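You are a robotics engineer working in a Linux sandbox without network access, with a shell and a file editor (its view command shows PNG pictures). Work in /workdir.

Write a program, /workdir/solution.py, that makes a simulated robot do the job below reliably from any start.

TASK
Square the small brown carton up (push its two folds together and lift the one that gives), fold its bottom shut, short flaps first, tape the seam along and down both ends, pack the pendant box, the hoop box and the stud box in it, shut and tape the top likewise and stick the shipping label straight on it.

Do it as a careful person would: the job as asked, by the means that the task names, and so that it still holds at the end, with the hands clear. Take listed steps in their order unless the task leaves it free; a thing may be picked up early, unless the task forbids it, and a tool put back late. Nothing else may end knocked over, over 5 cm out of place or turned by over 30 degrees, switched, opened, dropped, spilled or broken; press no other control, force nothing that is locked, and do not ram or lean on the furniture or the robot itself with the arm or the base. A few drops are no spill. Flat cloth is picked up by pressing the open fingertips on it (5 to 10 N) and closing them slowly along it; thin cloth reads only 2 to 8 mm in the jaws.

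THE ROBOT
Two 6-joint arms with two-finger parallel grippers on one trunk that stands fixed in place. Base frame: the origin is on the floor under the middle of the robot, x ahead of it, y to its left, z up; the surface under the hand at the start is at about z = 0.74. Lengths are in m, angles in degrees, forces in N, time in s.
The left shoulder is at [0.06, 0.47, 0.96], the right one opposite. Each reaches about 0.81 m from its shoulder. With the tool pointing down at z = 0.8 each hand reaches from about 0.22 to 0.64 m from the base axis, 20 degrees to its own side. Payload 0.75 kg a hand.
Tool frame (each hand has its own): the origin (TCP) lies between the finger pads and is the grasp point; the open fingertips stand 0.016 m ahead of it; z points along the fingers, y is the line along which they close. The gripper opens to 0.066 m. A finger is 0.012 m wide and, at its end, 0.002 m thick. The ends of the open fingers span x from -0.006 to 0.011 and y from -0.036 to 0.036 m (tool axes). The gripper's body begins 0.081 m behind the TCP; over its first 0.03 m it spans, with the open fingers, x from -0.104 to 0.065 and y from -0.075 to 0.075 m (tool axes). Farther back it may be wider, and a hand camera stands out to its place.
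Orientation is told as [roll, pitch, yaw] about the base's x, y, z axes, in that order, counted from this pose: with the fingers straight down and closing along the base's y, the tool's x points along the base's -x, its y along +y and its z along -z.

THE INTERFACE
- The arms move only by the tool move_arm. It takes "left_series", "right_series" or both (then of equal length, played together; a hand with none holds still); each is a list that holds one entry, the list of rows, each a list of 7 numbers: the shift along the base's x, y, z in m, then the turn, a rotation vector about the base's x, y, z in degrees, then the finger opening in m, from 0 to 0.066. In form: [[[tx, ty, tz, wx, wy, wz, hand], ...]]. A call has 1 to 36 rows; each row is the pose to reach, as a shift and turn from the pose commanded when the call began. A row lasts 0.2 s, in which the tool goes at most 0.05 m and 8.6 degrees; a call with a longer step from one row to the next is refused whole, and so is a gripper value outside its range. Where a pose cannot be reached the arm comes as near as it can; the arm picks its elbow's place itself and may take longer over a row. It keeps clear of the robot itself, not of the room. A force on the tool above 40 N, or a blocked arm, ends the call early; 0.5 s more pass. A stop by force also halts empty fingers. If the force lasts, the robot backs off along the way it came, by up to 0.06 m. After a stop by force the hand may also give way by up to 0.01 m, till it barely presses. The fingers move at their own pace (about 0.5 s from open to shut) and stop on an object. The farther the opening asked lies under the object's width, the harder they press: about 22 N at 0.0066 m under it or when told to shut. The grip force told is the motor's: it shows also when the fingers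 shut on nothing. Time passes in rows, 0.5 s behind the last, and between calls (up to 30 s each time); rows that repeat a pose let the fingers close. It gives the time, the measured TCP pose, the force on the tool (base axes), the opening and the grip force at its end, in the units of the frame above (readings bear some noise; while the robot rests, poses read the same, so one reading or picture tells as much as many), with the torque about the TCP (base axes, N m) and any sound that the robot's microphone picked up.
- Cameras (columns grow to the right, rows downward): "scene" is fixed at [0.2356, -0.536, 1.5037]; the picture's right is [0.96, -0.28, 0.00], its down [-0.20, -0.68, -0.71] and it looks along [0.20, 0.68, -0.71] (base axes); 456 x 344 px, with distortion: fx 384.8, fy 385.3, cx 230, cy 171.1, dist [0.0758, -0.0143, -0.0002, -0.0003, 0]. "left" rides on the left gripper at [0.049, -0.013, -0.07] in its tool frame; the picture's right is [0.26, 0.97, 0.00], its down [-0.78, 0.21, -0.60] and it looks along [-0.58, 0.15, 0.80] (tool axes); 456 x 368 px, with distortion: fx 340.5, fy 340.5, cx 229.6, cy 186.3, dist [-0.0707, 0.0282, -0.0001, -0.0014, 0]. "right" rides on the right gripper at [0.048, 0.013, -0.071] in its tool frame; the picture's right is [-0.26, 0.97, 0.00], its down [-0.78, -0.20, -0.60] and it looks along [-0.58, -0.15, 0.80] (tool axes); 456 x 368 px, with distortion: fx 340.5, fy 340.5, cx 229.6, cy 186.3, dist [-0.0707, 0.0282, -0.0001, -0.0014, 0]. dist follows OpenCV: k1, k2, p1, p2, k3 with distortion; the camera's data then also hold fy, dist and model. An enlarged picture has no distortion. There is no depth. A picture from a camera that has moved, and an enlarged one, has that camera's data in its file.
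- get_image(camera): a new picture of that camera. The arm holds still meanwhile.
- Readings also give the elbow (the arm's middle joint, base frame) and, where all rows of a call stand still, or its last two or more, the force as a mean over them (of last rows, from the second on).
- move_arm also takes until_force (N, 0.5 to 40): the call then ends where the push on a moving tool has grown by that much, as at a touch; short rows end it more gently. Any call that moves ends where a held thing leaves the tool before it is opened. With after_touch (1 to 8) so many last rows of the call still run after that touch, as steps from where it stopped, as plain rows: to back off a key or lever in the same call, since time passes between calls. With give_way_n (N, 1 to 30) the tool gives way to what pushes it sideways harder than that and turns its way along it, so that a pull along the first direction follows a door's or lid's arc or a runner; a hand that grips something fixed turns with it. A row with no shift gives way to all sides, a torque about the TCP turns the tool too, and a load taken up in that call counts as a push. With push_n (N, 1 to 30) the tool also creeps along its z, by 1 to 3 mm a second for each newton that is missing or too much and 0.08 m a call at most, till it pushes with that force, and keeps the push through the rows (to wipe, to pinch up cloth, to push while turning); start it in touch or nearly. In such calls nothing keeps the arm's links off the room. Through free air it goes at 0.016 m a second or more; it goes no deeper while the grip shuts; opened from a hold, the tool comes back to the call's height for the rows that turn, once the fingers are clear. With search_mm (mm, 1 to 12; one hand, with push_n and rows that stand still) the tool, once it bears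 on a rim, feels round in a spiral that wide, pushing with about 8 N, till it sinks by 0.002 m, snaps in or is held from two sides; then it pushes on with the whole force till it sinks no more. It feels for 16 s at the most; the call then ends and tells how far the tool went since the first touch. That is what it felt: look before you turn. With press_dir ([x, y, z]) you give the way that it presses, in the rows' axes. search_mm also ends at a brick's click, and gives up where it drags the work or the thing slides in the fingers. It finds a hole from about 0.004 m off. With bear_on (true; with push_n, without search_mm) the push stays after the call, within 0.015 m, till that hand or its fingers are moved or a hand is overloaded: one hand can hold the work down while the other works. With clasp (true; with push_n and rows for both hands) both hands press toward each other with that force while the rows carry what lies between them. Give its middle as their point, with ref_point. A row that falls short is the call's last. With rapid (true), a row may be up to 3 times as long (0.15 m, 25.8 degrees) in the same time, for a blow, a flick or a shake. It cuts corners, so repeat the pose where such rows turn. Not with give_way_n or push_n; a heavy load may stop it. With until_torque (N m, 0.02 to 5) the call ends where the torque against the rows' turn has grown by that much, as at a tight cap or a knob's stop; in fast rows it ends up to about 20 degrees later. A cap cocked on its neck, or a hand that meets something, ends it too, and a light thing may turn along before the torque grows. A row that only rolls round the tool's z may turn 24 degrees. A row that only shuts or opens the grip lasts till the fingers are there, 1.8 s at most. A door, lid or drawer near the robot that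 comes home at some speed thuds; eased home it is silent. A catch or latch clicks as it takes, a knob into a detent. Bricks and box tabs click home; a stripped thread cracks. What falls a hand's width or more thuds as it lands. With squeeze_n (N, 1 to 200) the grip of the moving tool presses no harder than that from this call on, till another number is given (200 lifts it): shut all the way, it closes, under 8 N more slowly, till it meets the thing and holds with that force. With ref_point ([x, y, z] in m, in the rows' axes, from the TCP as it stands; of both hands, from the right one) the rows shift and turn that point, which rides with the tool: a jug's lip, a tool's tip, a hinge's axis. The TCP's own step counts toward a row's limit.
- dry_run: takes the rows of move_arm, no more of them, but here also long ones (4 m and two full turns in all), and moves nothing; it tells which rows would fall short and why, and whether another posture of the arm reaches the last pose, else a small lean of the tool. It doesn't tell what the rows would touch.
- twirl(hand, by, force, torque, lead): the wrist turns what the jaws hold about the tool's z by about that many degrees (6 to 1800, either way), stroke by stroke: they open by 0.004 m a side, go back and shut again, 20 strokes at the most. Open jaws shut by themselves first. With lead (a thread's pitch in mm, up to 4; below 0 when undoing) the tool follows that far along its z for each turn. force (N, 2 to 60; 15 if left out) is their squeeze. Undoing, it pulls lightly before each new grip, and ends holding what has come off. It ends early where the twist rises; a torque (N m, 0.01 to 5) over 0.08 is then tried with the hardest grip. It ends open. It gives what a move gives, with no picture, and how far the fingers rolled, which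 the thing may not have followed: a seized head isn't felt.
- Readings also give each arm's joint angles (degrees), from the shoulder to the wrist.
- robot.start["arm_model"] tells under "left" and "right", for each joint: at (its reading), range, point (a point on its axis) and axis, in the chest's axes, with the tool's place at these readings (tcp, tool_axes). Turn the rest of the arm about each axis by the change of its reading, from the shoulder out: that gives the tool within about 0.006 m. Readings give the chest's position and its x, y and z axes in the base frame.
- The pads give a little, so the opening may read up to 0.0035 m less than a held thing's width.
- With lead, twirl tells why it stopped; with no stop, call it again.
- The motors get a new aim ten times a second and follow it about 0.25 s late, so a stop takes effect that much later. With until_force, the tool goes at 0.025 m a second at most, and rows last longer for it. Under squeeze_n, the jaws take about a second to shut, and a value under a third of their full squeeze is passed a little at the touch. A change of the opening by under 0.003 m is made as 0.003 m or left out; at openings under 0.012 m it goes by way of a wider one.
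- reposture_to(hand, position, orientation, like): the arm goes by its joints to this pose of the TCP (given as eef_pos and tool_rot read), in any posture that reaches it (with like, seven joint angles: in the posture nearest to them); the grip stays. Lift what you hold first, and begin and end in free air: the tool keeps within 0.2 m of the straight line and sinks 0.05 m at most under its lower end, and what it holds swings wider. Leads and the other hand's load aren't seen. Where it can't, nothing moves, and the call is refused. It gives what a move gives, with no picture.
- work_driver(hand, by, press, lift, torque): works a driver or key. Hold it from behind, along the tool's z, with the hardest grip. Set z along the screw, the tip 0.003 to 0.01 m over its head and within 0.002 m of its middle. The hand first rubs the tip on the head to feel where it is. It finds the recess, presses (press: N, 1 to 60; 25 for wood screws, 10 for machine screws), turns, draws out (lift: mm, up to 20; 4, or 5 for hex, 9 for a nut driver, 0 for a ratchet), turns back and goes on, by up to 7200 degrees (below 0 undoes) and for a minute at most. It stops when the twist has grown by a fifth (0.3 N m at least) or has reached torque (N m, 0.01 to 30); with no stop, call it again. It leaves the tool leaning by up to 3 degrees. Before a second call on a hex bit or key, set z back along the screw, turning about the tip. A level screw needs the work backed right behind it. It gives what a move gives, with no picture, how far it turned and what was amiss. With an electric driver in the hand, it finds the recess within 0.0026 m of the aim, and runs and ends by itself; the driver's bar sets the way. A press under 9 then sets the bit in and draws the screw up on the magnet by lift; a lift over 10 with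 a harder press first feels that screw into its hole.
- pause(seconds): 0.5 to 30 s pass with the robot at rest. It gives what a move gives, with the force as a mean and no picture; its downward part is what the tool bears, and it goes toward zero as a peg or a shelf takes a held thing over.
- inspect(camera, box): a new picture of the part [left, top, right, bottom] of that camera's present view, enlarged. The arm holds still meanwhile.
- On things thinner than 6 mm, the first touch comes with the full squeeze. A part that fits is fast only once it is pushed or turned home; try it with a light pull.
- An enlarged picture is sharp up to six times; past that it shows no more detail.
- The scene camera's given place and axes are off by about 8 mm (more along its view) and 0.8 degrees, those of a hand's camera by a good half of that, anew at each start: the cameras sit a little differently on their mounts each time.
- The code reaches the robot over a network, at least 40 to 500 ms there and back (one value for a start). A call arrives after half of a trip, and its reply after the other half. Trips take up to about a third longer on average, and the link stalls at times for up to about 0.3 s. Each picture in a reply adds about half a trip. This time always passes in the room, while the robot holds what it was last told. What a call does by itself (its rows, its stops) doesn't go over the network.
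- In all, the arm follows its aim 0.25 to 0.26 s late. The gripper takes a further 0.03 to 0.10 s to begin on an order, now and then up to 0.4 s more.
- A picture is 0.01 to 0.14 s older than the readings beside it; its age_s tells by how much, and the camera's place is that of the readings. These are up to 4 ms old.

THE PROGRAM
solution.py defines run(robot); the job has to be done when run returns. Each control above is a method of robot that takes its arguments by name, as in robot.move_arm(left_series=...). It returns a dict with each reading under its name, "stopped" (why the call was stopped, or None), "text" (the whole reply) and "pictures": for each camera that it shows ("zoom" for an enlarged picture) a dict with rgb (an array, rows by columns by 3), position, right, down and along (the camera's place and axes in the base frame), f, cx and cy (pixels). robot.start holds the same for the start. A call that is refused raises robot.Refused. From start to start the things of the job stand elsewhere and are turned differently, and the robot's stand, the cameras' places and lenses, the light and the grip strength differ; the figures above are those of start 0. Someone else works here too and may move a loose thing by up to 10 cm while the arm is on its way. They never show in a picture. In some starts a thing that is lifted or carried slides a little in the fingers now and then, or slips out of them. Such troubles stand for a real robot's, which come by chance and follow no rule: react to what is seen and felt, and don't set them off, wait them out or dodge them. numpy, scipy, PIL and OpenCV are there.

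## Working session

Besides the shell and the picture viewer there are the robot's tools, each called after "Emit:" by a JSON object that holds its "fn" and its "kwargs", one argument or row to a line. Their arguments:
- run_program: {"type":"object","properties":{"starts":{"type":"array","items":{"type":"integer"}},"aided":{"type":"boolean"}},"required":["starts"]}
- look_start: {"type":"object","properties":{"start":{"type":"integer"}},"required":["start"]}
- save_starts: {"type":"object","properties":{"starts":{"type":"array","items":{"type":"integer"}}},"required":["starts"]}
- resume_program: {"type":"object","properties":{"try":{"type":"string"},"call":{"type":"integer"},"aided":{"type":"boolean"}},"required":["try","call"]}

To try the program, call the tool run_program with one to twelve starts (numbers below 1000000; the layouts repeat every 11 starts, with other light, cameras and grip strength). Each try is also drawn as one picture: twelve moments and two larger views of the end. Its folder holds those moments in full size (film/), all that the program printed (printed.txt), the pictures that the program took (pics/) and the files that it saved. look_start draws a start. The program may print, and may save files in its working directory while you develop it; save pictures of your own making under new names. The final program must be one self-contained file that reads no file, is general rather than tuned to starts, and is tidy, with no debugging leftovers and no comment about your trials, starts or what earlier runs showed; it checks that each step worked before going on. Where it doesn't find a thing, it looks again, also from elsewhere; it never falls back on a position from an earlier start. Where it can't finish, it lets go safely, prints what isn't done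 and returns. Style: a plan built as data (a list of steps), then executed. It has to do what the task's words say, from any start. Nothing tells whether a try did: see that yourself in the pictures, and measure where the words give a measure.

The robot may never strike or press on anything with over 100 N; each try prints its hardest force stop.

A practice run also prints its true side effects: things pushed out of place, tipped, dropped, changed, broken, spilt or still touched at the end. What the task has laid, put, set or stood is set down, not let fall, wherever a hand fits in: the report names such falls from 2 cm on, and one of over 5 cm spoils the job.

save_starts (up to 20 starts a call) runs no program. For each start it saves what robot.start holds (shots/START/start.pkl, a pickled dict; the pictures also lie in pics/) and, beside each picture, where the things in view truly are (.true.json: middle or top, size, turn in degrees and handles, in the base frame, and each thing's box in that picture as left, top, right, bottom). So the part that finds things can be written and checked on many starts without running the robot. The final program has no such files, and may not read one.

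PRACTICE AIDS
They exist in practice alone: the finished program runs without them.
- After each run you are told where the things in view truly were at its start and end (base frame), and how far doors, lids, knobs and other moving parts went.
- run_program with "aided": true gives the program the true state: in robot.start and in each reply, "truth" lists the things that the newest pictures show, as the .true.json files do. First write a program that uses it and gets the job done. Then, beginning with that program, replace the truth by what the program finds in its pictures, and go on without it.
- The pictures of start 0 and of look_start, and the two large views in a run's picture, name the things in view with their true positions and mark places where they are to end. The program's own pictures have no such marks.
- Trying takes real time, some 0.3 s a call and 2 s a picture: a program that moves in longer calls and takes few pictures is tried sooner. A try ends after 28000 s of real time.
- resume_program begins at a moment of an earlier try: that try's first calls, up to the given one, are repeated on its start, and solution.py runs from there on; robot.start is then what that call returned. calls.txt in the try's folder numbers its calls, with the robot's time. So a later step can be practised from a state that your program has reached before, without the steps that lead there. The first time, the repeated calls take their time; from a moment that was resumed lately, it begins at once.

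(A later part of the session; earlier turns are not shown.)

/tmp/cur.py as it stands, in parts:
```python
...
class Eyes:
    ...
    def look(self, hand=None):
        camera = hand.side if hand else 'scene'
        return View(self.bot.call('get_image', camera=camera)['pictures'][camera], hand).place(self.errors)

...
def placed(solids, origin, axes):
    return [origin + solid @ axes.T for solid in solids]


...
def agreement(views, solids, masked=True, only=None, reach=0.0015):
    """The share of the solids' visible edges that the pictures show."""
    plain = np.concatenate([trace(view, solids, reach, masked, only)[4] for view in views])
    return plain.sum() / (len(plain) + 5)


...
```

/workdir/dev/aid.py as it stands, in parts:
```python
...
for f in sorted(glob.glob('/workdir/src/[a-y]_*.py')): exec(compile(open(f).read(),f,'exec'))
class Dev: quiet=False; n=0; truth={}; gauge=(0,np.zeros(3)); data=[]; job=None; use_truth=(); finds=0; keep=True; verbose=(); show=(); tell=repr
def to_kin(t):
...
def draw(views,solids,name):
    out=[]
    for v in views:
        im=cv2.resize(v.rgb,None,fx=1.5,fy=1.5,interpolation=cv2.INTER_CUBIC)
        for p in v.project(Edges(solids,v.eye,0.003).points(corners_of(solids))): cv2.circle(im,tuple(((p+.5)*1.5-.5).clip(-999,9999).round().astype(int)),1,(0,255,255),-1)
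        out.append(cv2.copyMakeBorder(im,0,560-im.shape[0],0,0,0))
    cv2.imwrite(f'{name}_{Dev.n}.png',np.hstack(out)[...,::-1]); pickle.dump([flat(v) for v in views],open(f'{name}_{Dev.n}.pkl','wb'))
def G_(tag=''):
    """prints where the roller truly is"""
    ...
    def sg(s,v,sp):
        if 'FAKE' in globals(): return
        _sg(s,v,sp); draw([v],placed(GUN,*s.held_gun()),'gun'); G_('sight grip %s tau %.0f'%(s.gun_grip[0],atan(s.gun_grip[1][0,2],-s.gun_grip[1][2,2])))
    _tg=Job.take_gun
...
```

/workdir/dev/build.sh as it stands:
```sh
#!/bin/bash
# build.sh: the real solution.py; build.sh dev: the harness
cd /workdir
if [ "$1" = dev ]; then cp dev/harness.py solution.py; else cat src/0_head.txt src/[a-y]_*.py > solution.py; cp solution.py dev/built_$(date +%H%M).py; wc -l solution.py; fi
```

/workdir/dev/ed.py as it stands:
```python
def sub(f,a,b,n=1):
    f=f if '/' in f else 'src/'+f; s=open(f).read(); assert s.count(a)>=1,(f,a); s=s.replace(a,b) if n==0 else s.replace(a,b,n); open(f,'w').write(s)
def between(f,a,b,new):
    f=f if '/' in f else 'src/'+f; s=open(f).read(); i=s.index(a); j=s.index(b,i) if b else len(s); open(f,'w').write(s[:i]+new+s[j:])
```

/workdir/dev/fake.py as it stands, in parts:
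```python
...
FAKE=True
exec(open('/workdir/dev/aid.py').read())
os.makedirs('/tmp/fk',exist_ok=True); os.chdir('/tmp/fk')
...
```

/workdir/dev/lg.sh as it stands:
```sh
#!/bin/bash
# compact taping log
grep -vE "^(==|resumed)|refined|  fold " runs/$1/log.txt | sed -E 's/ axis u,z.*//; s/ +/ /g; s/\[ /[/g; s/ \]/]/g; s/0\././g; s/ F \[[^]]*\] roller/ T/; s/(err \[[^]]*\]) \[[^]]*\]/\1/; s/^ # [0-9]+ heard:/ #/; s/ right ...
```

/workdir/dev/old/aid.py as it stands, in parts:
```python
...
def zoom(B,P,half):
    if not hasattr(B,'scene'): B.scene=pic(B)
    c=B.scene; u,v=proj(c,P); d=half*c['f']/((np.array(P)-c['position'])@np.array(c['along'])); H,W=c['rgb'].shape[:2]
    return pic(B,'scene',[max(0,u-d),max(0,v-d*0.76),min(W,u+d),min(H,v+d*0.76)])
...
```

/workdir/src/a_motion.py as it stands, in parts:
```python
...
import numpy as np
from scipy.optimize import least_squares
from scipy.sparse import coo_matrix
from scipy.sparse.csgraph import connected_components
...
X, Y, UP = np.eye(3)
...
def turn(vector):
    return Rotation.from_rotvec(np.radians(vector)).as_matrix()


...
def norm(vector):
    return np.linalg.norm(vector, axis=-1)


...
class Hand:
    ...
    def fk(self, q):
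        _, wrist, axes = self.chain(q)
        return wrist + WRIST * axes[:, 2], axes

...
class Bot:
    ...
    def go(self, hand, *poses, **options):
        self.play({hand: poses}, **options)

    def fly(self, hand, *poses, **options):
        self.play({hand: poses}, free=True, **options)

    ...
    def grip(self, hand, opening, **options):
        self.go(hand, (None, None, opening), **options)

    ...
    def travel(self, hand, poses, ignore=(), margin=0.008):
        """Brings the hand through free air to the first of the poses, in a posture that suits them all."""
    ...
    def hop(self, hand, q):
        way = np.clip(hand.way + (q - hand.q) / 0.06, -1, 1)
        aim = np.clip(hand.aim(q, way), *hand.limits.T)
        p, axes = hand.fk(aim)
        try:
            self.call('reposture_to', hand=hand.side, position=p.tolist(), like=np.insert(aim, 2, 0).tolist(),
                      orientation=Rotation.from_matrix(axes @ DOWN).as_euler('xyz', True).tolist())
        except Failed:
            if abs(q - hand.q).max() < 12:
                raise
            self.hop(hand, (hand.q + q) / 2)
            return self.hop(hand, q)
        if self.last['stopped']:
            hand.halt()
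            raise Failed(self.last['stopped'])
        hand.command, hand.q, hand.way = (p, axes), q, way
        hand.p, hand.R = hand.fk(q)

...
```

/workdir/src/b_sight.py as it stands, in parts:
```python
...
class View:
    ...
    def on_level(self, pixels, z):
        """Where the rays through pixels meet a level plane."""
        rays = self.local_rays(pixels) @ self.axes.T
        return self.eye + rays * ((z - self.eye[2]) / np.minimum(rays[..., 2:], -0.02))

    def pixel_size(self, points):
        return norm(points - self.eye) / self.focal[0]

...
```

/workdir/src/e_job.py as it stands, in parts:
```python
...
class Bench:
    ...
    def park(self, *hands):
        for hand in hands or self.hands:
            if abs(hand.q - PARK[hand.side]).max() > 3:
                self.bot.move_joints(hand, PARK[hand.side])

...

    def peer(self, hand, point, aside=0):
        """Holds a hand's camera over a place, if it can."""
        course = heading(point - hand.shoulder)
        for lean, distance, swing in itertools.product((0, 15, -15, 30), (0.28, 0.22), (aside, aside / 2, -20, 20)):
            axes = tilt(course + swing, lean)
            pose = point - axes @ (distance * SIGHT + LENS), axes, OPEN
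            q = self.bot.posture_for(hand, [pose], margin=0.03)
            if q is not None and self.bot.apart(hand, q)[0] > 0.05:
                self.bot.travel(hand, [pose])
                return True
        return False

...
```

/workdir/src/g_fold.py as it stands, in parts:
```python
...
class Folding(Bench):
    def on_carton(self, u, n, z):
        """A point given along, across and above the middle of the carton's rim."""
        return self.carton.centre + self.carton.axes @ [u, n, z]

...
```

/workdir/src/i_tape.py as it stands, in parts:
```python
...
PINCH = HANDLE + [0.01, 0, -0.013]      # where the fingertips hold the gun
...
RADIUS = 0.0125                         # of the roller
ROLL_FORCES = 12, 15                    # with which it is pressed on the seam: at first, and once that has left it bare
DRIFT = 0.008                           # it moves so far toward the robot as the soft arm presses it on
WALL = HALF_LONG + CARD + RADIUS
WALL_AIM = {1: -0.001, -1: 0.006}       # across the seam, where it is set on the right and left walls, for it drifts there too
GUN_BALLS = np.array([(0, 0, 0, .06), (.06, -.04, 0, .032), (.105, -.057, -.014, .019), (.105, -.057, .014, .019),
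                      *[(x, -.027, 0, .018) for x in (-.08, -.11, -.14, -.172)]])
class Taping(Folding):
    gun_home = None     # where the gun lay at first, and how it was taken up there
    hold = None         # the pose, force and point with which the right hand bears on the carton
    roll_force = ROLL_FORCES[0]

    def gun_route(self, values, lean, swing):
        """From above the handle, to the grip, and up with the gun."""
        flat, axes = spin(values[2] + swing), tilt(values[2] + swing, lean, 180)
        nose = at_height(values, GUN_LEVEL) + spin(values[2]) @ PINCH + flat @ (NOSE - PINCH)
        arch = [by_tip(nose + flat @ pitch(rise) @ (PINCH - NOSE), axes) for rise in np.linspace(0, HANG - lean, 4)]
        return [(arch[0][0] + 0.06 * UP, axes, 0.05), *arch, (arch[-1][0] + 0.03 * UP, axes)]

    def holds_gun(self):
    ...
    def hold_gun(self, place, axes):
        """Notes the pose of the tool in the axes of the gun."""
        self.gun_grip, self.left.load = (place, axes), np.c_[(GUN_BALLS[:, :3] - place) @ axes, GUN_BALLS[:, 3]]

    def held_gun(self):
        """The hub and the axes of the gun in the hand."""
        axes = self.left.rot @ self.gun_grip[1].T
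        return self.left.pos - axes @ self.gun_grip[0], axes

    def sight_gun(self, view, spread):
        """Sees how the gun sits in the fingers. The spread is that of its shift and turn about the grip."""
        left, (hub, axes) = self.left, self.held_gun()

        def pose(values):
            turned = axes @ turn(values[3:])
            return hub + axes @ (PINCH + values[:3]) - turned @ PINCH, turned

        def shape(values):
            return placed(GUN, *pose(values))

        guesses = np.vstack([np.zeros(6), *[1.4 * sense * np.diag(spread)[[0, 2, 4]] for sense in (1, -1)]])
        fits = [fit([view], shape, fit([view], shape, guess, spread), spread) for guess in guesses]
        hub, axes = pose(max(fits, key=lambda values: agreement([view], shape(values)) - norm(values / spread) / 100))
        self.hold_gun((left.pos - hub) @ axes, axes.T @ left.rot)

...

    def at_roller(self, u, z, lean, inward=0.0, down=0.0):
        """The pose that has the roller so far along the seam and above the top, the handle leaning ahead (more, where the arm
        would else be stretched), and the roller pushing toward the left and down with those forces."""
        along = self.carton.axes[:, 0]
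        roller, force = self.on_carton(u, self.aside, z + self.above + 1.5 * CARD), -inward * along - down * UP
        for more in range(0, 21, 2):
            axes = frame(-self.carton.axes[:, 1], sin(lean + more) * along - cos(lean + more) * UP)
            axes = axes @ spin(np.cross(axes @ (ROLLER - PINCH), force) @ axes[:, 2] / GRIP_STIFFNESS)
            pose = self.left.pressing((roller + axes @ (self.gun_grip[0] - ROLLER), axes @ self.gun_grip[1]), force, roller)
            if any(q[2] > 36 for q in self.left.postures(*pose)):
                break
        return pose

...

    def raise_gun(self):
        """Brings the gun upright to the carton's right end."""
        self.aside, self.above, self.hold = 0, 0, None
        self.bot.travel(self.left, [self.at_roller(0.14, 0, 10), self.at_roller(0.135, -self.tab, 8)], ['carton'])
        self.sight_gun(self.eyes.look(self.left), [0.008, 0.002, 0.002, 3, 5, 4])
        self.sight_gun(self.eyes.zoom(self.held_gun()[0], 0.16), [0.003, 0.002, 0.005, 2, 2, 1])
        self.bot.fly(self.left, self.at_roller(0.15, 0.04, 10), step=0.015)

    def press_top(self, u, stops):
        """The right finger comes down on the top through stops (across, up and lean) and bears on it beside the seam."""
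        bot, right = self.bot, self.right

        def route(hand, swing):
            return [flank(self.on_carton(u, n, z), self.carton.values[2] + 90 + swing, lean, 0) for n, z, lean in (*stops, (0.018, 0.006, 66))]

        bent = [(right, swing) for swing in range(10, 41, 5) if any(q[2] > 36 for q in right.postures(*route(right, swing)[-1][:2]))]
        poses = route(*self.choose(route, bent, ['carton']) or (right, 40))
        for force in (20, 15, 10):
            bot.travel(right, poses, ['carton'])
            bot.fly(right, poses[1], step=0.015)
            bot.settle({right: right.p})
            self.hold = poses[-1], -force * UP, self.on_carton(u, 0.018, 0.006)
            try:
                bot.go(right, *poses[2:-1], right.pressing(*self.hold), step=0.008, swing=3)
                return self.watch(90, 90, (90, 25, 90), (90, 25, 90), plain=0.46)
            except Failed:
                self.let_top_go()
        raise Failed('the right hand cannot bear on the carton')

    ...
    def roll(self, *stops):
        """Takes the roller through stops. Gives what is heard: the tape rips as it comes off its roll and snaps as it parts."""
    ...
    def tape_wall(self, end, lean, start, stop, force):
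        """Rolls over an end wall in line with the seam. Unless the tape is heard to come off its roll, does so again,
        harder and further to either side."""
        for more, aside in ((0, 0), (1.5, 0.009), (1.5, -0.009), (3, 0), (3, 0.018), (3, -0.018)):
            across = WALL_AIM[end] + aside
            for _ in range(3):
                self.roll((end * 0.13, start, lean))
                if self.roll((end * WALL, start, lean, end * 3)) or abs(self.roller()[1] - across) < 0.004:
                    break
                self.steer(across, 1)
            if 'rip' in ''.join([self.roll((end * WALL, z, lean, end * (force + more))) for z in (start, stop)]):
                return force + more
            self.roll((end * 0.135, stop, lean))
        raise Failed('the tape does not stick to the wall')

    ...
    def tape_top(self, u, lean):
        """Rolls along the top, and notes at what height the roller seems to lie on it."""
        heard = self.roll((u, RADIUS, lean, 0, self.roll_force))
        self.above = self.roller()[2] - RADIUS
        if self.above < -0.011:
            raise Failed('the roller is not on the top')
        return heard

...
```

```bash
cd /workdir && python3 - <<'E'
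exec(open('dev/ed.py').read())
f='src/i_tape.py'
sub(f,"""WALL = HALF_LONG + CARD + RADIUS
""","""WALL = HALF_LONG + CARD + RADIUS
GIVE = 0.006                            # the gun gives by so much in the fingers at a light touch
""")
between(f,"    def sight_gun(self, view, spread):","    def at_roller(",'''    def sight_gun(self, views, spread):
        """Sees how the gun sits in the fingers. The spread is that of its shift and turn about the grip."""
        left, (hub, axes) = self.left, self.held_gun()

        def pose(values):
            turned = axes @ turn(values[3:])
            return hub + axes @ (PINCH + values[:3]) - turned @ PINCH, turned

        def shape(values):
            return placed(GUN, *pose(values))

        guesses = np.vstack([np.zeros(6), *[1.4 * sense * np.diag(spread)[[0, 2, 4]] for sense in (1, -1)]])
        fits = [fit(views, shape, fit(views, shape, guess, spread), spread) for guess in guesses]
        hub, axes = pose(max(fits, key=lambda values: agreement(views, shape(values)) - norm(values / spread) / 100))
        self.hold_gun((left.pos - hub) @ axes, axes.T @ left.rot)

    def roller(self):
        """Where the roller is: along the seam, across it and above the top."""
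        hub, axes = self.held_gun()
        return (hub + axes @ ROLLER - self.on_carton(0, 0, 1.5 * CARD)) @ self.carton.axes - self.error

''')
sub(f,"""        along = self.carton.axes[:, 0]
        roller, force = self.on_carton(u, self.aside, z + self.above + 1.5 * CARD), -inward * along - down * UP
""","""        along = self.carton.axes[:, 0]
        roller = self.on_carton(u + self.error[0], self.aside, z + self.error[2] + 1.5 * CARD)
        force = -inward * along - down * UP
""")
between(f,"    def raise_gun(self):","    def press_top(",'''    def raise_gun(self):
        """Brings the gun upright to the carton's right end, and has all three cameras look at it there."""
        self.aside, self.error, self.hold = 0, np.zeros(3), None
        self.bot.travel(self.left, [self.at_roller(0.14, 0, 10), self.at_roller(0.135, -self.tab, 8)], ['carton'])
        self.sight_gun([self.eyes.look(self.left)], [0.008, 0.002, 0.002, 3, 5, 4])
        hub = self.held_gun()[0]
        views = [self.eyes.zoom(hub, 0.16)]
        if self.peer(self.right, hub - 0.04 * UP, 25, (40, 30, 50)):
            views.append(self.eyes.look(self.right))
        self.sight_gun(views, [0.003, 0.002, 0.005, 2, 2, 1])
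        self.park(self.right)
        self.bot.fly(self.left, self.at_roller(0.15, 0.04, 10), step=0.015)

''')
sub(f,"""                if self.roll((end * WALL, start, lean, end * 3)) or abs(self.roller()[1] - across) < 0.004:
                    break
""","""                stuck = self.roll((end * WALL, start, lean, end * 3))
                self.error[0] += 0.8 * (self.roller()[0] - end * (WALL - GIVE))
                if stuck or abs(self.roller()[1] - across) < 0.004:
                    break
""")
sub(f,"""for z in (start, stop)]):
                return force + more""","""for z in (start, stop)]):
                self.error[1] += aside
                return force + more""")
sub(f,"""        self.above = self.roller()[2] - RADIUS
        if self.above < -0.011:""","""        self.error[2] += self.roller()[2] - RADIUS
        if self.error[2] < -0.011:""")
sub(f,"""    roll_force = ROLL_FORCES[0]
""","""    error = np.zeros(3)     # where the roller seems to be, less where its touches show it to be
    aside = 0               # how far across the seam it is aimed, so as to run on the seam
    roll_force = ROLL_FORCES[0]
""")
sub(f,"    gun_home = None     # where","    gun_home = None         # where")
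sub(f,"    hold = None         # the pose","    hold = None             # the pose")
f='src/e_job.py'
sub(f,"def peer(self, hand, point, aside=0):","def peer(self, hand, point, aside=0, leans=(0, 15, -15, 30)):")
sub(f,"itertools.product((0, 15, -15, 30), (0.28","itertools.product(leans, (0.28")
f='src/a_motion.py'
sub(f,"""            if abs(q - hand.q).max() < 12:
                raise
""","""            if abs(q - hand.q).max() < 12:
                return self.go(hand, hand.fk(q), step=0.015)
""")
f='dev/aid.py'
sub(f,"""        _sg(s,v,sp); draw([v],placed""","""        if len(v)>1 and not Dev.quiet:
            keep=s.gun_grip
            for w in v: _sg(s,[w],sp); G_('only %s'%('r' if w.hand else 's')); s.hold_gun(*keep)
        _sg(s,v,sp); draw(v,placed""")
sub(f,"class Dev:","from scipy.optimize import least_squares\nclass Dev:")
sub('src/a_motion.py',"from scipy.optimize import least_squares\n","")
E
grep -n "on_level" src/* dev/aid.py dev/harness.py dev/fake.py; cat dev/x.py; cat dev/harness.py | cut -c1-250; time python3 dev/fake.py 9 2>&1 | tail -5
```

```text
src/b_sight.py:51:    def on_level(self, pixels, z):
Dev.show=('roll','why'); UNTIL=21; Dev.attempts=3
import sys; sys.path.insert(0,'/workdir/dev')
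exec(open('/workdir/dev/aid.py').read())
exec(open('/workdir/dev/x.py').read())
   fold_near_flap {'fold_near_flap:120 arms 4-0': 5}
   start_tape {'roll:164 arms 14-7': 1, 'roll:164 arms 17-7': -3, 'roll:164 arms 17-5': -17, 'roll:164 arms 15-7': -7}
   run_tape {'let_top_go:154 arms 17-5': -12, 'let_top_go:154 arms 14-9': 3}
END t 0
   calls 295 rows 776 pics 63 16s
real	0m16.033s
user	0m16.148s
sys	0m0.136s
```

```bash
cd /workdir && python3 - <<'E'
exec(open('dev/ed.py').read())
between('src/b_sight.py',"    def on_level(","    def pixel_size(","")
E
dev/build.sh dev; grep "== 13\|== 14" runs/128_start1010/log.txt runs/128_start1008/log.txt runs/128_start63/log.txt; sed -n 160,200p dev/aid.py | cut -c1-260
```

```text
runs/128_start1010/log.txt:== 13 ('take_gun',) done: call 357 t 613 rss 222
runs/128_start1010/log.txt:== 14 ('raise_gun',) done: call 364 t 624 rss 224
runs/128_start1010/log.txt:== 13 ('take_gun',) done: call 477 t 804 rss 224
runs/128_start1010/log.txt:== 14 ('raise_gun',) done: call 484 t 815 rss 224
runs/128_start1010/log.txt:== 13 ('take_gun',) done: call 520 t 880 rss 224
runs/128_start1010/log.txt:== 14 ('raise_gun',) done: call 527 t 891 rss 224
runs/128_start1008/log.txt:== 13 ('take_gun',) done: call 396 t 594 rss 165
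runs/128_start1008/log.txt:== 14 ('raise_gun',) done: call 405 t 609 rss 167
runs/128_start63/log.txt:== 13 ('take_gun',) done: call 375 t 524 rss 239
runs/128_start63/log.txt:== 14 ('raise_gun',) done: call 383 t 534 rss 241
    for a,v in d['dev'].items(): setattr(Dev,a,v)
    job.__dict__.update(thaw(d['job'],job)); job.bot.blocks=thaw(d['blocks'],job); job.eyes.errors=d['errors']; job.eyes.whole.place(d['errors'])
    for h in job.hands:
        h.__dict__.update(d[h.side])
        if not len(h.load): h.load=NOTHING
    for b in job.bot.blocks.values(): b.centre=np.atleast_2d(b.centre)[:,:2]; b.axes=b.axes[:2,:2]
    for n,b in job.boxes.items(): b.hue=BOX_HUES[n]
    job.left.taken=job.left.taken or (getattr(job,'gun_taken',None) if len(job.left.load) else None)
    return d['k']+1
def set_gauge(job):
    th=[*job.boxes.values(),job.label,job.gun,job.blank]; P=np.array([true_values(t) for t in th[:5]]); Q=np.array([t.values[:2] for t in th[:5]]); P=P[:,:2]
    a,b=P-P.mean(0),Q-Q.mean(0); ang=atan((a[:,0]*b[:,1]-a[:,1]*b[:,0]).sum(),(a*b).sum()); Dev.gauge=ang,np.r_[Q.mean(0)-spin(ang)[:2,:2]@P.mean(0),0]
    print('gauge %.1f'%ang,Dev.gauge[1],*[f'| {t.name[:4]} q{t.quality:.2f} {1000*norm((t.values-true_values(t))[:2]):.0f}mm {wrap((t.values-true_values(t))[2]):.0f}d' for t in th])
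def run(robot):
    if 'FAKE' in globals(): return run_(robot)
    out=sys.stdout; sys.stdout=open('log.txt','w',buffering=1)
    try: run_(robot)
    finally: sys.stdout=out; print(*[l[:200] for l in open('log.txt').read().split('\n') if l.startswith(('STOP','RETRY','END'))],sep='\n')
def run_(robot):
    job=Dev.job=Job(robot); first=0
    if robot.start['time_s']>0 and 'FAKE' not in globals():
        me=np.array([float(x) for x in key(robot.start).split('_')]); F=sorted(glob.glob('/workdir/runs/*/mark_[0-9]*.pkl'))[::-1]
        D=[abs((np.array([float(x) for x in f[:-4].split('_')[-3:]])-me)*[1,300,300]).sum() for f in F]
        print('resumed',F[int(np.argmin(D))][14:36],'%.2f'%min(D)); first=restore(job,F[int(np.argmin(D))]); first=FIRST or first
    k=first; tries={}
    while k<min(len(STEPS),UNTIL+1):
        try: getattr(job,STEPS[k][1])(*STEPS[k][2:])
        except Exception as e:
            st=STEPS[k][0]; tries[st]=tries.get(st,0)+1; end=not isinstance(e,Failed) or tries[st]>=Dev.attempts or 'FAKE' in globals()
            print('STOP' if end else 'RETRY',Dev.n,STEPS[k][1:],repr(e)[:130],*[f'{os.path.basename(f.filename)[0]}:{f.lineno}' for f in traceback.extract_tb(e.__traceback__)[1:] if '/src/' in f.filename]); C()
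            if end: return
            job.let_go()
            k=[s[0] for s in STEPS].index(st); continue
        if k==0:
            if Dev.truth: set_gauge(job)
            print('edge %.3f'%job.edge,'tip',job.label.tip[:2],'leaflet %.2f display %.2f'%(job.bot.blocks['leaflet'].centre[0,0]-.25,job.bot.blocks['display'].centre[0,0]-.2))
        mark(job,k)
        if STEPS[k][1] in('pack','stick_label') and 'FAKE' not in globals() and Dev.truth: C(); (B_ if STEPS[k][1]=='pack' else L_)()
        k+=1
    print('END t %.0f'%job.bot.last['time_s'])
STEPS=[(n,*s) for n,(w,ss) in enumerate(PLAN) for s in ss]; Dev.attempts=3
```

Emit:
{"fn": "resume_program", "kwargs": {
  "try": "128_start1010",
  "call": 477,
  "aided": true
}}

```text
start 1010: the program ran to its end; ended at 1448 s after 434 calls; force stops 2, the hardest at 43 N; side effects: order carton back bottom is still touched; tape gun is still touched; order carton front bottom is still touched; picture: runs/129_start1010/film.png
truly, at the start (base frame, m): pendant box middle [0.392, 0.043, 0.757], turned -158.0 degrees; small brown carton inside top [0.349, 0.346, 0.819], turned -92.0 degrees; hoop box middle [0.363, -0.093, 0.757], turned 152.0 degrees; stud box middle [0.539, -0.011, 0.757], turned 48.0 degrees; shipping label middle [0.658, 0.084, 0.815], turned -90.0 degrees; small brown carton left wall middle [0.389, 0.37, 0.748], turned to 2.0 degrees (shut 90.0, open 0.0); small brown carton left bottom flap middle [0.309, 0.372, 0.748], turned to 0.0 degrees (shut 90.0, open 0.0); small brown carton left top flap middle [0.469, 0.368, 0.748], turned to 0.0 degrees (shut 90.0, open 0.0); small brown carton front bottom flap middle [0.305, 0.347, 0.742], turned to -0.0 degrees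 (shut 90.0, open 0.0); small brown carton front top flap middle [0.472, 0.342, 0.742], turned to -0.0 degrees (shut 90.0, open 0.0); red tape gun middle [0.454, 0.604, 0.769], turned 10.0 degrees; small brown carton right wall middle [0.384, 0.17, 0.744], turned to 2.0 degrees (shut 90.0, open 0.0); small brown carton back wall middle [0.385, 0.195, 0.751], turned to 178.0 degrees (shut 90.0, open 0.0); small brown carton back bottom flap middle [0.301, 0.197, 0.751], turned to 0.0 degrees (shut 90.0, open 0.0); small brown carton right top flap middle [0.464, 0.168, 0.744], turned to -0.0 degrees (shut 90.0, open 0.0); small brown carton back top flap middle [0.468, 0.193, 0.751], turned to 0.0 degrees (shut 90.0, open 0.0)
truly, at the end (base frame, m): small brown carton middle [0.291, 0.156, 0.847], turned -102.0 degrees; pendant box middle [0.322, -0.495, 0.757], turned -92.0 degrees; small brown carton inside top [0.347, 0.144, 0.912], turned -102.0 degrees; stud box middle [0.323, -0.387, 0.757], turned 89.0 degrees; shipping label middle [0.658, 0.084, 0.815], turned -90.0 degrees; small brown carton back bottom flap middle [0.38, 0.137, 0.932], turned to 90.0 degrees (shut 90.0, open 0.0); small brown carton back wall middle [0.431, 0.126, 0.903], turned to 90.2 degrees (shut 90.0, open 0.0); small brown carton left bottom flap middle [0.359, 0.206, 0.914], turned to 89.7 degrees (shut 90.0, open 0.0); small brown carton right bottom flap middle [0.333, 0.081, 0.914], turned to 89.7 degrees (shut 90.0, open 0.0); red tape gun middle [0.354, -0.034, 1.043], turned -101.0 degrees; small brown carton front bottom flap middle [0.31, 0.152, 0.904], turned to 89.9 degrees (shut 90.0, open 0.0); small brown carton left wall middle [0.382, 0.24, 0.875], turned to 89.8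 degrees (shut 90.0, open 0.0); small brown carton right wall middle [0.34, 0.041, 0.875], turned to 89.8 degrees (shut 90.0, open 0.0); small brown carton back top flap middle [0.461, 0.12, 0.825], turned to 0.7 degrees (shut 90.0, open 0.0); label feeder middle [0.696, 0.084, 0.777], turned -90.0 degrees; black fan pendant middle [0.555, -0.215, 0.77], turned -90.0 degrees
truly, parts that move: small brown carton left wall turns from 90 (shut) to 0 (open) degrees: 2 at the start, 2 to 135 on the way, 89.8 at the end; small brown carton left bottom flap turns from 90 (shut) to 0 (open) degrees: 0 at the start, 0 to 96.2 on the way, 89.7 at the end; small brown carton left top flap turns from 90 (shut) to 0 (open) degrees: 0 at the start, 0 to 0 on the way, 0 at the end; small brown carton front bottom flap turns from 90 (shut) to 0 (open) degrees: -0 at the start, -0.3 to 90.4 on the way, 89.9 at the end; small brown carton front top flap turns from 90 (shut) to 0 (open) degrees: -0 at the start, -2.1 to 18.7 on the way, 7.1 at the end; small brown carton right wall turns from 90 (shut) to 0 (open) degrees: 2 at the start, 2 to 135 on the way, 89.8 at the end; small brown carton back wall turns from 90 (shut) to 0 (open) degrees: 178 at the start, 45 to 178 on the way, 90.2 at the end; small brown carton back bottom flap turns from 90 (shut) to 0 (open) degrees: 0 at the start, -0.6 to 90.4 on the way, 90 at the end
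RETRY 630 ('end_tape',) Failed('the tape does not stick to the wall') i:241 i:195
RETRY 737 ('hold_top',) Failed('the carton is not to be seen') i:141 e:168 e:163
STOP 910 ('start_tape',) Failed('the tape does not stick to the wall') i:201 i:195
```

```bash
cd /workdir && dev/lg.sh 129_start1010 | head -75; grep "only" runs/129_start1010/log.txt | cut -c1-90
```

```text
 sight grip [-.08 -.024 -.002] tau 49 roller [138 4 -10] err [-6 -19 3] th 8
 only s roller [139 4 -11] err [-8 -14 5] th 9
 only r roller [139 4 -11] err [-10 -4 -3] th 9
 sight grip [-.086 -.025 -.002] tau 53 roller [139 4 -11] err [-8 -4 -3] th 9
 f39 carton s q.57 [.401 .117] [-101, 89, 92, 90, 88, 96] err [2, -1, 0, 0, 2, 0, -1, 7] 0s
 f40 carton s q.60 [.418 .122] [-101, 89, 90, 90, 86, 92] err [2, -1, 0, 0, 0, 0, -4, 2] 0s
 508 [.13 -.052 8.] T [137 5 -47] err [-8 -7 -3] th 9 R[.403 .123 .917] lag [2 11 46] F [-2 -9 19]
 510 [.116 -.052 8. 3.] T [115 9 -43] err [-10 -5 -4] th 5 R[.403 .123 .917] lag [2 11 46] F [-3 -8 19]
 512 [.13 -.052 8.] T [135 -2 -48] err [-9 -5 -3] th 10 R[.403 .123 .917] lag [2 11 46] F [-2 -7 18]
 514 [.116 -.052 8. 3.] T [117 4 -43] err [-13 -6 -3] th 6 R[.403 .123 .917] lag [2 11 46] F [-2 -6 19] # rip
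 516 [.116 -.052 8. 5.6] T [115 4 -43] err [-19 -6 -1] th 4 R[.403 .123 .917] lag [2 11 46] F [-2 -6 19] # rip, rip
 518 [.116 -.006 8. 5.6] T [114 3 2] err [-22 -5 0] th 4 R[.403 .123 .917] lag [2 11 46] F [-2 -5 18]
 520 [.1 .022 1.] T [106 0 26] err [-13 -6 -1] th 13 R[.403 .123 .917] lag [2 11 46] F [-2 -5 19]
 522 [.085 .022 12.] T [88 9 27] err [-10 -5 -3] th 14 R[.403 .123 .917] lag [2 11 46] F [-2 -5 19]
 524 [.079 .02 12.] T [83 13 26] err [-12 -6 -3] th 14 R[.403 .123 .917] lag [2 11 46] F [-2 -4 19] # rip
 526 [.079 .012 12. . 12.] T [79 2 11] err [-12 -4 -3] th 13 R[.403 .123 .916] lag [2 11 46] F [0 -3 18]
 528 [.072 .012 14. . 12.] T [75 3 11] err [-13 -6 -3] th 15 R[.403 .123 .916] lag [2 11 46] F [-2 -5 18] # rip
 532 [.035 .012 18. . 12.] T [32 5 11] err [-9 -6 -3] th 16 # rip, rip
 534 [-.015 .012 24. . 12.] T [-17 5 12] err [-12 -4 -5] th 21 # rip, rip
 536 [-.07 .012 38. . 12.] T [-77 6 11] err [-10 -4 -5] th 30
 f41 carton sr q.51 [.437 .12] [-101, 90, 90, 90, 90, 93] err [25, -4, 0, 1, 0, 0, 0, 2] 1s
 546 [-.122 -.003 63.] T [-129 15 -7] err [-5 5 -7] th 62 R[.416 .096 .917] lag [6 10 45] F [-1 -1 21]
 548 [-.13 -.014 63.] T [-136 9 -19] err [-4 5 -6] th 62 R[.416 .096 .917] lag [6 10 45] F [0 -2 20]
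 550 [-.116 -.014 63. -3.] T [-114 4 -17] err [-3 5 -5] th 64 R[.416 .096 .917] lag [6 10 45] F [0 -1 22]
 552 [-.116 -.014 63. -6.6] T [-115 3 -22] err [4 3 3] th 65 R[.416 .096 .917] lag [5 11 45] F [0 -1 20]
 554 [-.116 -.041 63. -6.6] T [-116 3 -50] err [5 3 5] th 64 R[.416 .096 .917] lag [5 11 45] F [0 -2 21]
 556 [-.135 -.041 63.] T [-149 12 -55] err [3 3 3] th 58 R[.416 .096 .917] lag [5 11 45] F [0 -1 21]
 558 [-.13 -.014 63.] T [-144 14 -29] err [3 2 3] th 58 R[.416 .096 .917] lag [5 11 45] F [0 -1 20]
 560 [-.116 -.014 63. -3.] T [-115 7 -24] err [3 1 3] th 62 R[.416 .096 .917] lag [5 11 45] F [-1 -1 20]
 562 [-.13 -.014 63.] T [-140 19 -30] err [4 3 3] th 58 R[.416 .096 .917] lag [5 11 45] F [-1 -1 21]
 564 [-.116 -.014 63. -3.] T [-114 13 -26] err [3 2 3] th 61 R[.416 .097 .917] lag [5 11 45] F [0 -1 20]
 566 [-.116 -.014 63. -8.1] T [-111 13 -31] err [8 -3 10] th 64 R[.416 .097 .917] lag [5 11 45] F [0 -1 20]
 568 [-.116 -.041 63. -8.1] T [-112 15 -55] err [9 -3 11] th 64 R[.416 .097 .917] lag [5 11 45] F [0 -1 20] # snap
 570 [-.135 -.041 63.] T [-150 23 -61] err [9 -2 9] th 56 R[.416 .097 .917] lag [5 11 45] F [0 -1 20]
 572 [-.13 -.014 63.] T [-145 25 -34] err [9 -3 9] th 56 R[.416 .097 .917] lag [5 11 45] F [0 -2 21]
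 574 [-.116 -.014 63. -3.] T [-112 16 -28] err [6 -2 7] th 60 R[.416 .096 .917] lag [5 11 45] F [0 -2 21]
 576 [-.13 -.014 63.] T [-140 7 -34] err [8 -2 8] th 56 R[.416 .096 .917] lag [5 11 45] F [0 -1 21]
 578 [-.116 -.014 63. -3.] T [-110 1 -25] err [3 -2 3] th 61 R[.416 .096 .917] lag [5 11 45] F [0 -1 21]
 580 [-.116 -.014 63. -8.1] T [-107 -1 -31] err [8 -5 10] th 64 R[.416 .096 .917] lag [5 11 45] F [0 0 20]
 582 [-.116 -.041 63. -8.1] T [-106 1 -54] err [7 -6 10] th 64 R[.416 .096 .917] lag [5 11 45] F [0 -2 21]
 584 [-.135 -.041 63.] T [-146 10 -62] err [10 -5 9] th 55 R[.416 .097 .917] lag [5 11 45] F [-1 -1 19]
 586 [-.13 -.014 63.] T [-139 9 -34] err [8 -5 8] th 56 R[.416 .097 .917] lag [5 11 45] F [-1 -1 19]
 588 [-.116 -.014 63. -3.] T [-110 3 -30] err [7 -5 9] th 59 R[.416 .097 .917] lag [5 11 45] F [-1 0 21]
 590 [-.13 -.014 63.] T [-136 19 -33] err [8 -6 8] th 56 R[.415 .097 .917] lag [5 11 45] F [0 -1 21]
 592 [-.116 -.014 63. -3.] T [-107 10 -30] err [8 -5 9] th 59 R[.415 .097 .917] lag [5 11 45] F [0 0 20]
 594 [-.116 -.014 63. -9.6] T [-98 7 -30] err [7 -7 12] th 65 R[.415 .097 .917] lag [5 11 45] F [0 -1 22]
 596 [-.116 -.041 63. -9.6] T [-97 7 -54] err [8 -5 11] th 66 R[.415 .097 .917] lag [5 11 45] F [-1 -1 20]
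 598 [-.135 -.041 63.] T [-140 17 -61] err [9 -4 9] th 56 R[.415 .097 .917] lag [5 11 45] F [0 -1 21]
 600 [-.13 -.014 63.] T [-134 19 -33] err [8 -5 8] th 56 R[.415 .097 .917] lag [5 11 45] F [-1 0 20]
 602 [-.116 -.014 63. -3.] T [-103 10 -29] err [7 -5 10] th 59 R[.415 .097 .917] lag [5 11 45] F [0 0 20]
 604 [-.13 -.014 63.] T [-127 27 -33] err [8 -5 8] th 56 R[.415 .097 .917] lag [5 11 45] F [0 0 20]
 606 [-.116 -.014 63. -3.] T [-99 19 -28] err [7 -5 8] th 60 R[.415 .097 .917] lag [5 11 45] F [0 -1 21]
 608 [-.13 -.014 63.] T [-124 28 -33] err [8 -5 8] th 56 R[.415 .097 .917] lag [5 11 45] F [0 0 21]
 610 [-.116 -.014 63. -3.] T [-96 19 -29] err [7 -5 8] th 59 R[.415 .097 .917] lag [5 11 45] F [-1 -1 20]
 612 [-.116 -.014 63. -9.6] T [-86 14 -30] err [8 -5 12] th 65 R[.415 .097 .917] lag [5 11 45] F [0 -1 21]
 614 [-.116 -.041 63. -9.6] T [-84 13 -53] err [7 -5 11] th 66 R[.415 .097 .917] lag [5 11 45] F [0 0 21]
 616 [-.135 -.041 63.] T [-129 26 -61] err [9 -4 9] th 56 R[.415 .097 .917] lag [5 11 45] F [0 -1 21]
 618 [-.13 -.014 63.] T [-124 27 -34] err [9 -5 9] th 56 R[.415 .097 .917] lag [5 11 45] F [0 0 21]
 620 [-.116 -.014 63. -3.] T [-92 19 -29] err [7 -6 8] th 60 R[.415 .097 .917] lag [5 11 45] F [-1 -1 20]
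 622 [-.13 -.014 63.] T [-118 0 -33] err [7 -4 8] th 56 R[.415 .097 .917] lag [5 11 45] F [0 -1 20]
 624 [-.116 -.014 63. -3.] T [-90 -7 -29] err [7 -5 9] th 59 R[.415 .097 .917] lag [5 11 45] F [0 -1 21]
 626 [-.116 -.014 63. -9.6] T [-80 -12 -30] err [7 -6 11] th 65 R[.415 .097 .918] lag [5 11 45] F [0 0 20]
 628 [-.116 -.041 63. -9.6] T [-78 -12 -51] err [6 -6 10] th 66 R[.415 .097 .917] lag [5 11 45] F [-1 -2 20]
 630 [-.135 -.041 63.] T [-124 0 -61] err [10 -4 10] th 55 R[.415 .097 .917] lag [5 11 45] F [0 -1 21]
RETRY 630 ('end_tape',) Failed('the tape does not stick to the wall') i:241 i:195
 c [.402 .09 .861] yaw -101 phi 89 bB:90 fB:90 lB:90 rB:90
 f42 carton s q.53 [.394 .084] [-101, 90, 92, 90, 86, 89] err [2, -1, 0, 0, 2, 0, -4, -1] 0s
 f43 carton s q.49 [.395 .084] [-100, 89, 93, 90, 83, 90] err [3, -1, 0, 0, 3, 0, -7, 0] 0s
 f44 carton s q.53 [.401 .117] [-102, 89, 94, 90, 81, 90] err [2, -2, 0, 0, 4, 0, -9, 0] 0s
 f45 tape g s q.77 [.486 .613] [3] err [2, 0, 0] 0s
 taken, grip 32 roller [-468 107 -124] err [-3 10 6] th -15
 sight grip [-.087 -.026 -.] tau 52 roller [146 5 -6] err [-5 -6 -2] th 9
 only s roller [147 5 -8] err [-1 3 -7] th 9
 only r roller [147 5 -8] err [-6 -1 -2] th 9
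   only s roller [139   4 -11] err [ -8 -14   5] [-6  1 -1] th 9 axis u,z [ 2 -2]
   only r roller [139   4 -11] err [-10  -4  -3] [-1  2  1] th 9 axis u,z [ 2 -2]
   only s roller [147   5  -8] err [-1  3 -7] [0 0 1] th 9 axis u,z [ 0 -3]
   only r roller [147   5  -8] err [-6 -1 -2] [0 1 0] th 9 axis u,z [ 0 -3]
   only s roller [143  13  -3] err [-7 -2  3] [-2  1 -3] th 10 axis u,z [ 1 -4]
   only r roller [143  13  -4] err [-9  0 -3] [0 1 0] th 10 axis u,z [ 1 -4]
```

View /workdir/runs/129_start1010/film.png

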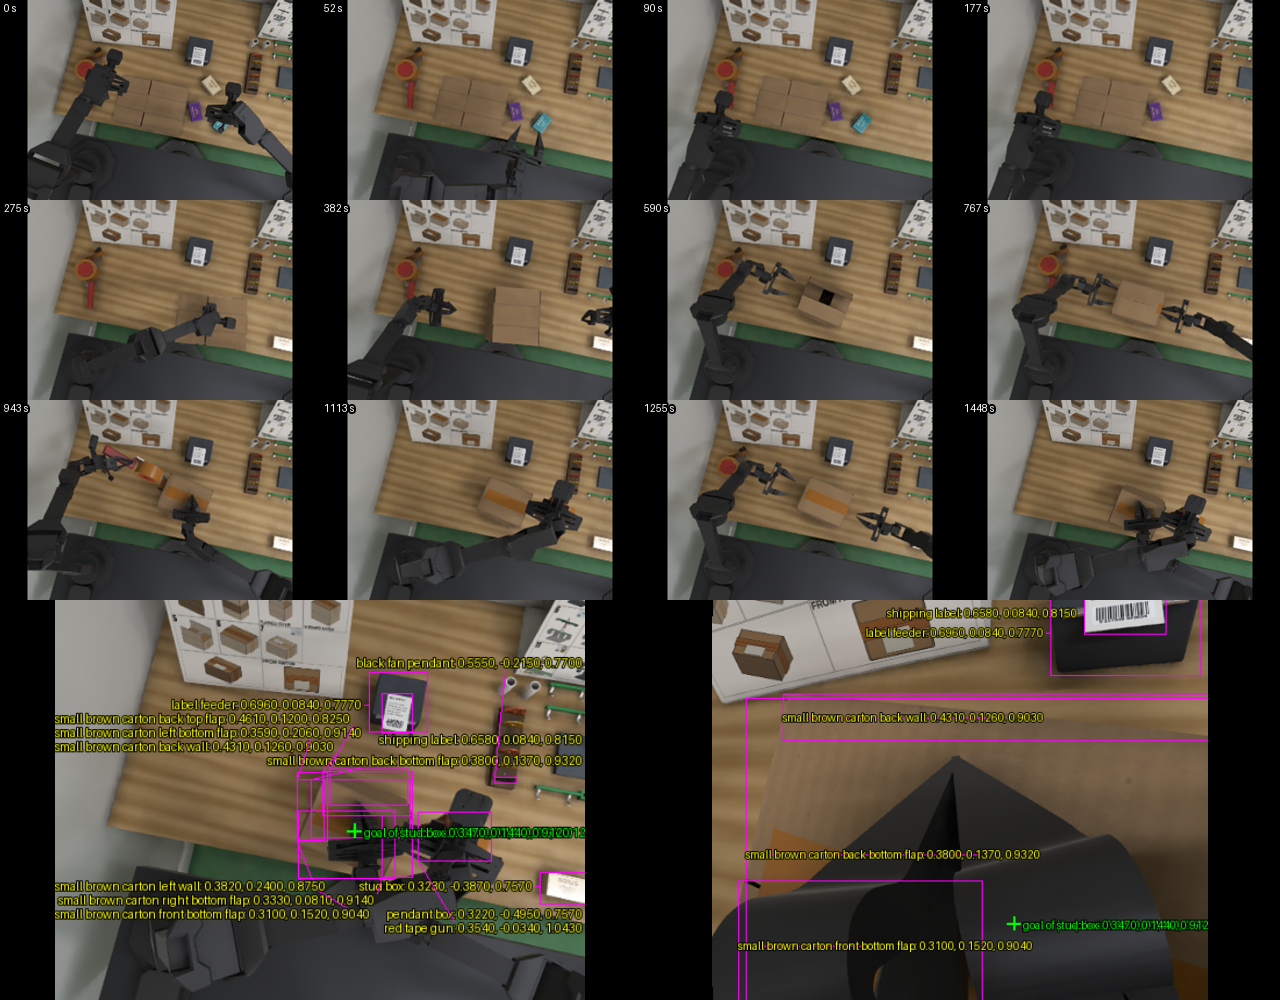

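```bash
cd /workdir && dev/lg.sh 129_start1010 | sed -n 76,125p | sed -E 's/ lag \[[^]]*\]//' ; cat dev/t_occ.py; sed -n 1,40p src/g_fold.py
```

```text
 sight grip [-.085 -.028 -.003] tau 54 roller [147 5 -8] err [-5 -1 -2] th 9
 f46 carton s q.49 [.401 .118] [-102, 89, 95, 90, 80, 90] err [2, -1, 0, 0, 5, 1, -10, 0] 0s
 f47 carton s q.46 [.415 .123] [-101, 89, 90, 90, 89, 90] err [2, -1, 1, 0, 0, 0, -1, 0] 0s
 f48 carton sr q.31 [.465 .113] [-102, 89, 90, 90, 48, 36] err [55, -11, 0, 0, 0, 0, -42, -54] 2s # 718 stopped in row 21 (right hand): the force on the tool passed its l
 f49 carton sr q.28 NOT FOUND [.465 .113] [-102, 89, 90, 90, 90, 90] err [94, -29, 3, 0, 0, 0, 0, 0] 1s
 f50 carton sr q.19 NOT FOUND [.465 .113] [-102, 89, 90, 90, 50, 35] err [90, -26, 5, 0, 0, 0, -40, -55] 2s
RETRY 737 ('hold_top',) Failed('the carton is not to be seen') i:141 e:168 e:163
 c [.375 .139 .861] yaw -107 phi 89 bB:90 fB:90 ft:7 lB:90 rB:90
 f51 carton s q.32 [.377 .138] [-107, 90, 90, 90, 52, 35] err [2, -1, 1, 0, 0, 0, -39, -55] 1s
 f52 carton s q.42 [.377 .138] [-107, 90, 90, 90, 52, 37] err [2, -1, 1, 0, 0, 0, -38, -53] 1s
 f53 carton s q.40 [.401 .118] [-102, 89, 89, 90, 52, 39] err [2, 0, 0, 0, -1, 0, -39, -51] 1s
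 f54 tape g s q.78 [.492 .613] [2] err [3, 0, -1] 0s
 taken, grip 33 roller [-471 104 -124] err [-3 15 8] th -16
 sight grip [-.078 -.024 .] tau 51 roller [142 12 -5] err [-6 -19 1] th 10
 only s roller [143 13 -3] err [-7 -2 3] th 10
 only r roller [143 13 -4] err [-9 0 -3] th 10
 sight grip [-.082 -.027 -.] tau 55 roller [143 13 -4] err [-5 0 -2] th 10
 f55 carton s q.41 [.401 .118] [-102, 89, 89, 90, 52, 41] err [2, 0, 0, -1, -1, 0, -38, -49] 1s
 f56 carton s q.50 [.4 .118] [-102, 89, 90, 90, 91, 89] err [2, -1, 0, 0, 0, 0, 0, -1] 0s
 f57 carton sr q.31 [.399 .117] [-102, 90, 89, 90, 53, 37] err [0, -1, 0, 0, -1, 0, -38, -53] 2s
 f58 carton sr q.40 [.353 .136] [-103, 88, 90, 90, 87, 89] err [6, -5, 0, -1, 0, 0, -3, -1] 1s
 828 [.13 -.052 8.] T [131 -1 -50] err [-3 0 -1] th 8 R[.37 .142 .949] F [-9 -9 36]
 830 [.116 -.052 8. 3.] T [105 5 -45] err [-3 0 -2] th 3 R[.37 .142 .949] F [-9 -8 36]
 832 [.13 -.052 8.] T [127 -13 -50] err [-3 3 -2] th 8 R[.37 .143 .949] F [-9 -7 36]
 834 [.116 -.052 8. 3.] T [106 -5 -45] err [-5 1 -2] th 4 R[.37 .143 .949] F [-8 -6 37]
 836 [.116 -.052 8. 5.6] T [106 -4 -45] err [-14 -1 0] th 2 R[.37 .143 .949] F [-8 -4 36]
 838 [.116 -.006 8. 5.6] T [106 -8 -1] err [-15 2 1] th 2 R[.37 .143 .949] F [-8 -4 37]
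 840 [.135 -.006 8.] T [134 -10 -5] err [-7 0 0] th 9 R[.37 .143 .949] F [-8 -6 36]
 842 [.13 -.052 8.] T [131 -8 -52] err [-9 0 0] th 10 R[.37 .143 .949] F [-8 -4 36]
 844 [.116 -.052 8. 3.] T [104 -4 -46] err [-8 0 -1] th 5 R[.37 .143 .949] F [-8 -2 36]
 846 [.13 -.052 8.] T [125 2 -52] err [-7 1 -1] th 9 R[.37 .143 .949] F [-8 -3 37]
 848 [.116 -.052 8. 3.] T [105 5 -46] err [-8 1 0] th 5 R[.37 .143 .949] F [-9 -2 35]
 850 [.116 -.052 8. 7.1] T [104 4 -49] err [-22 2 4] th 2 R[.37 .143 .949] F [-8 -1 36]
 852 [.116 -.006 8. 7.1] T [104 8 -4] err [-22 -1 2] th 4 R[.37 .143 .949] F [-7 0 36]
 854 [.135 -.006 8.] T [131 2 -8] err [-9 0 2] th 10 R[.37 .143 .949] F [-8 -2 37]
 856 [.13 -.052 8.] T [124 3 -54] err [-7 0 1] th 9 R[.37 .143 .949] F [-8 -1 37]
 858 [.116 -.052 8. 3.] T [105 6 -48] err [-8 1 2] th 5 R[.37 .143 .949] F [-8 0 36]
 860 [.13 -.052 8.] T [125 -13 -54] err [-7 0 2] th 9 R[.371 .143 .949] F [-7 -2 36]
 862 [.116 -.052 8. 3.] T [104 -11 -49] err [-9 1 1] th 5 R[.371 .143 .949] F [-7 0 36]
 864 [.116 -.052 8. 7.1] T [105 -8 -52] err [-23 -2 6] th 3 R[.371 .143 .949] F [-6 0 37]
 866 [.116 -.006 8. 7.1] T [103 -7 -6] err [-22 -2 6] th 2 R[.371 .143 .949] F [-7 1 36]
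 868 [.135 -.006 8.] T [134 -16 -9] err [-9 -1 4] th 10 R[.371 .143 .948] F [-8 0 37]
 870 [.13 -.052 8.] T [123 -12 -55] err [-7 -1 3] th 9 R[.371 .143 .948] F [-8 0 36]
 872 [.116 -.052 8. 3.] T [104 -9 -50] err [-9 -1 3] th 5 R[.371 .143 .948] F [-7 1 37]
 874 [.13 -.052 8.] T [123 -5 -55] err [-8 -1 3] th 9 R[.371 .143 .948] F [-8 -1 37]
 876 [.116 -.052 8. 3.] T [105 -3 -50] err [-10 0 4] th 6 R[.371 .143 .948] F [-7 0 36]
 878 [.116 -.052 8. 8.6] T [104 2 -54] err [-24 -3 9] th 1 R[.371 .143 .948] F [-6 2 37]
 880 [.116 -.006 8. 8.6] T [104 -1 -9] err [-25 -2 8] th 3 R[.371 .143 .949] F [-7 2 36]
 882 [.135 -.006 8.] T [130 -6 -12] err [-10 -1 6] th 10 R[.371 .143 .949] F [-6 -1 36]
 884 [.13 -.052 8.] T [124 -4 -57] err [-10 -1 6] th 10 R[.371 .143 .949] F [-7 1 37]
import sys,glob,json; import numpy as np; from PIL import Image
for f in sorted(glob.glob('/workdir/src/[a-y]_*.py')): exec(compile(open(f).read(),f,'exec'))
np.set_printoptions(precision=3,suppress=True,linewidth=190)
def load(d,n):
    p=json.load(open(f'runs/{d}/pics/{n}.json')); p['rgb']=np.array(Image.open(f'runs/{d}/pics/{n}.png').convert('RGB')); return View(p).place(np.zeros(30))
d=sys.argv[1]; K=Carton('carton'); K.values=np.array([.405,.122,-102,90,88,88,52,34.]); out=[]
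for k,n in enumerate(sys.argv[2:]):
    n,*st=n.split(':'); v=load(d,n)
    if st: K.values[4:]=90
    ok=K.update([v],far=False); print(n,ok,'%.2f'%K.quality,K.values)
    im=v.rgb.copy(); im[v.arms]=im[v.arms]//2+np.array([0,0,60],np.uint8); S=K.shape(K.values)
    for p in v.project(Edges(S,v.eye,0.004).points(corners_of(S))): cv2.circle(im,tuple(p.round().astype(int)),1,(0,255,255),-1)
    out.append(im)
cv2.imwrite('pics/m.png',np.hstack([cv2.resize(o,(400,304)) for o in out])[...,::-1])


# ---------------------------------------------------------------- folding the flaps

# Level fingers bear on a short flap's edge and take it along, then draw back onto its face:
# the tips' way inward and up from the hinge, and the hand's lean.
SHORT_FOLD = [(-0.02, 0.11, 88), (0.015, 0.1, 88), (0.015, 0.078, 88), (0.036, 0.072, 88), (0.054, 0.064, 88), (0.07, 0.051, 88),
              (0.081, 0.036, 86), (0.087, 0.021, 84), (0.08, 0.011, 80), (0.066, 0.002, 72), (0.05, -0.002, 60)]
# A long flap is stiff at first: how far it is folded, and the force on its edge.
LONG_FOLD = [(0, 7), (15, 8), (30, 5), (45, 3), (54, 3), (66, 2), (80, 2), (92, 2), (92, 2)]
# How the flaps rest when they are let go after each part of the folding.
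FOLD_STATES = [(0, 0, 0, 0), (54, 54, 2, 0), (85, 85, 30, 0), (88, 88, 52, 0), (88, 88, 52, 34)]


def flank(point, course, lean, opening, back=0.0):
    """The pose that lays the fingers' lower side on a point, so far back from their tips."""
    axes = tilt(course, lean, 180)
    return by_tip(point + (0.006 + 0.123 * back) * axes[:, 0] + back * axes[:, 2], axes, opening)


class Folding(Bench):
    def on_carton(self, u, n, z):
        """A point given along, across and above the middle of the carton's rim."""
        return self.carton.centre + self.carton.axes @ [u, n, z]

    def watch(self, *folds, plain=0.0):
        """Looks how the carton has shifted under the hands, which stay where they are; a match must be so plain to count.
        The folds are told as they should be, followed by two bounds where they are to be read."""
        carton, views = self.carton, self.glance(self.carton)
        expected = carton.values = np.r_[carton.values[:4], [np.ravel(fold)[0] for fold in folds]]
        if carton.update(views, far=False) and carton.quality < plain:
            carton.values = expected
        for k, fold in enumerate(folds):
            if np.ndim(fold):
                carton.read_fold(views, k, *fold[1:], 12)
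        self.note(carton)

    def see_folds(self, states):
        """Looks, with the hands out of the way, how far the folding has got."""
        self.park()
```

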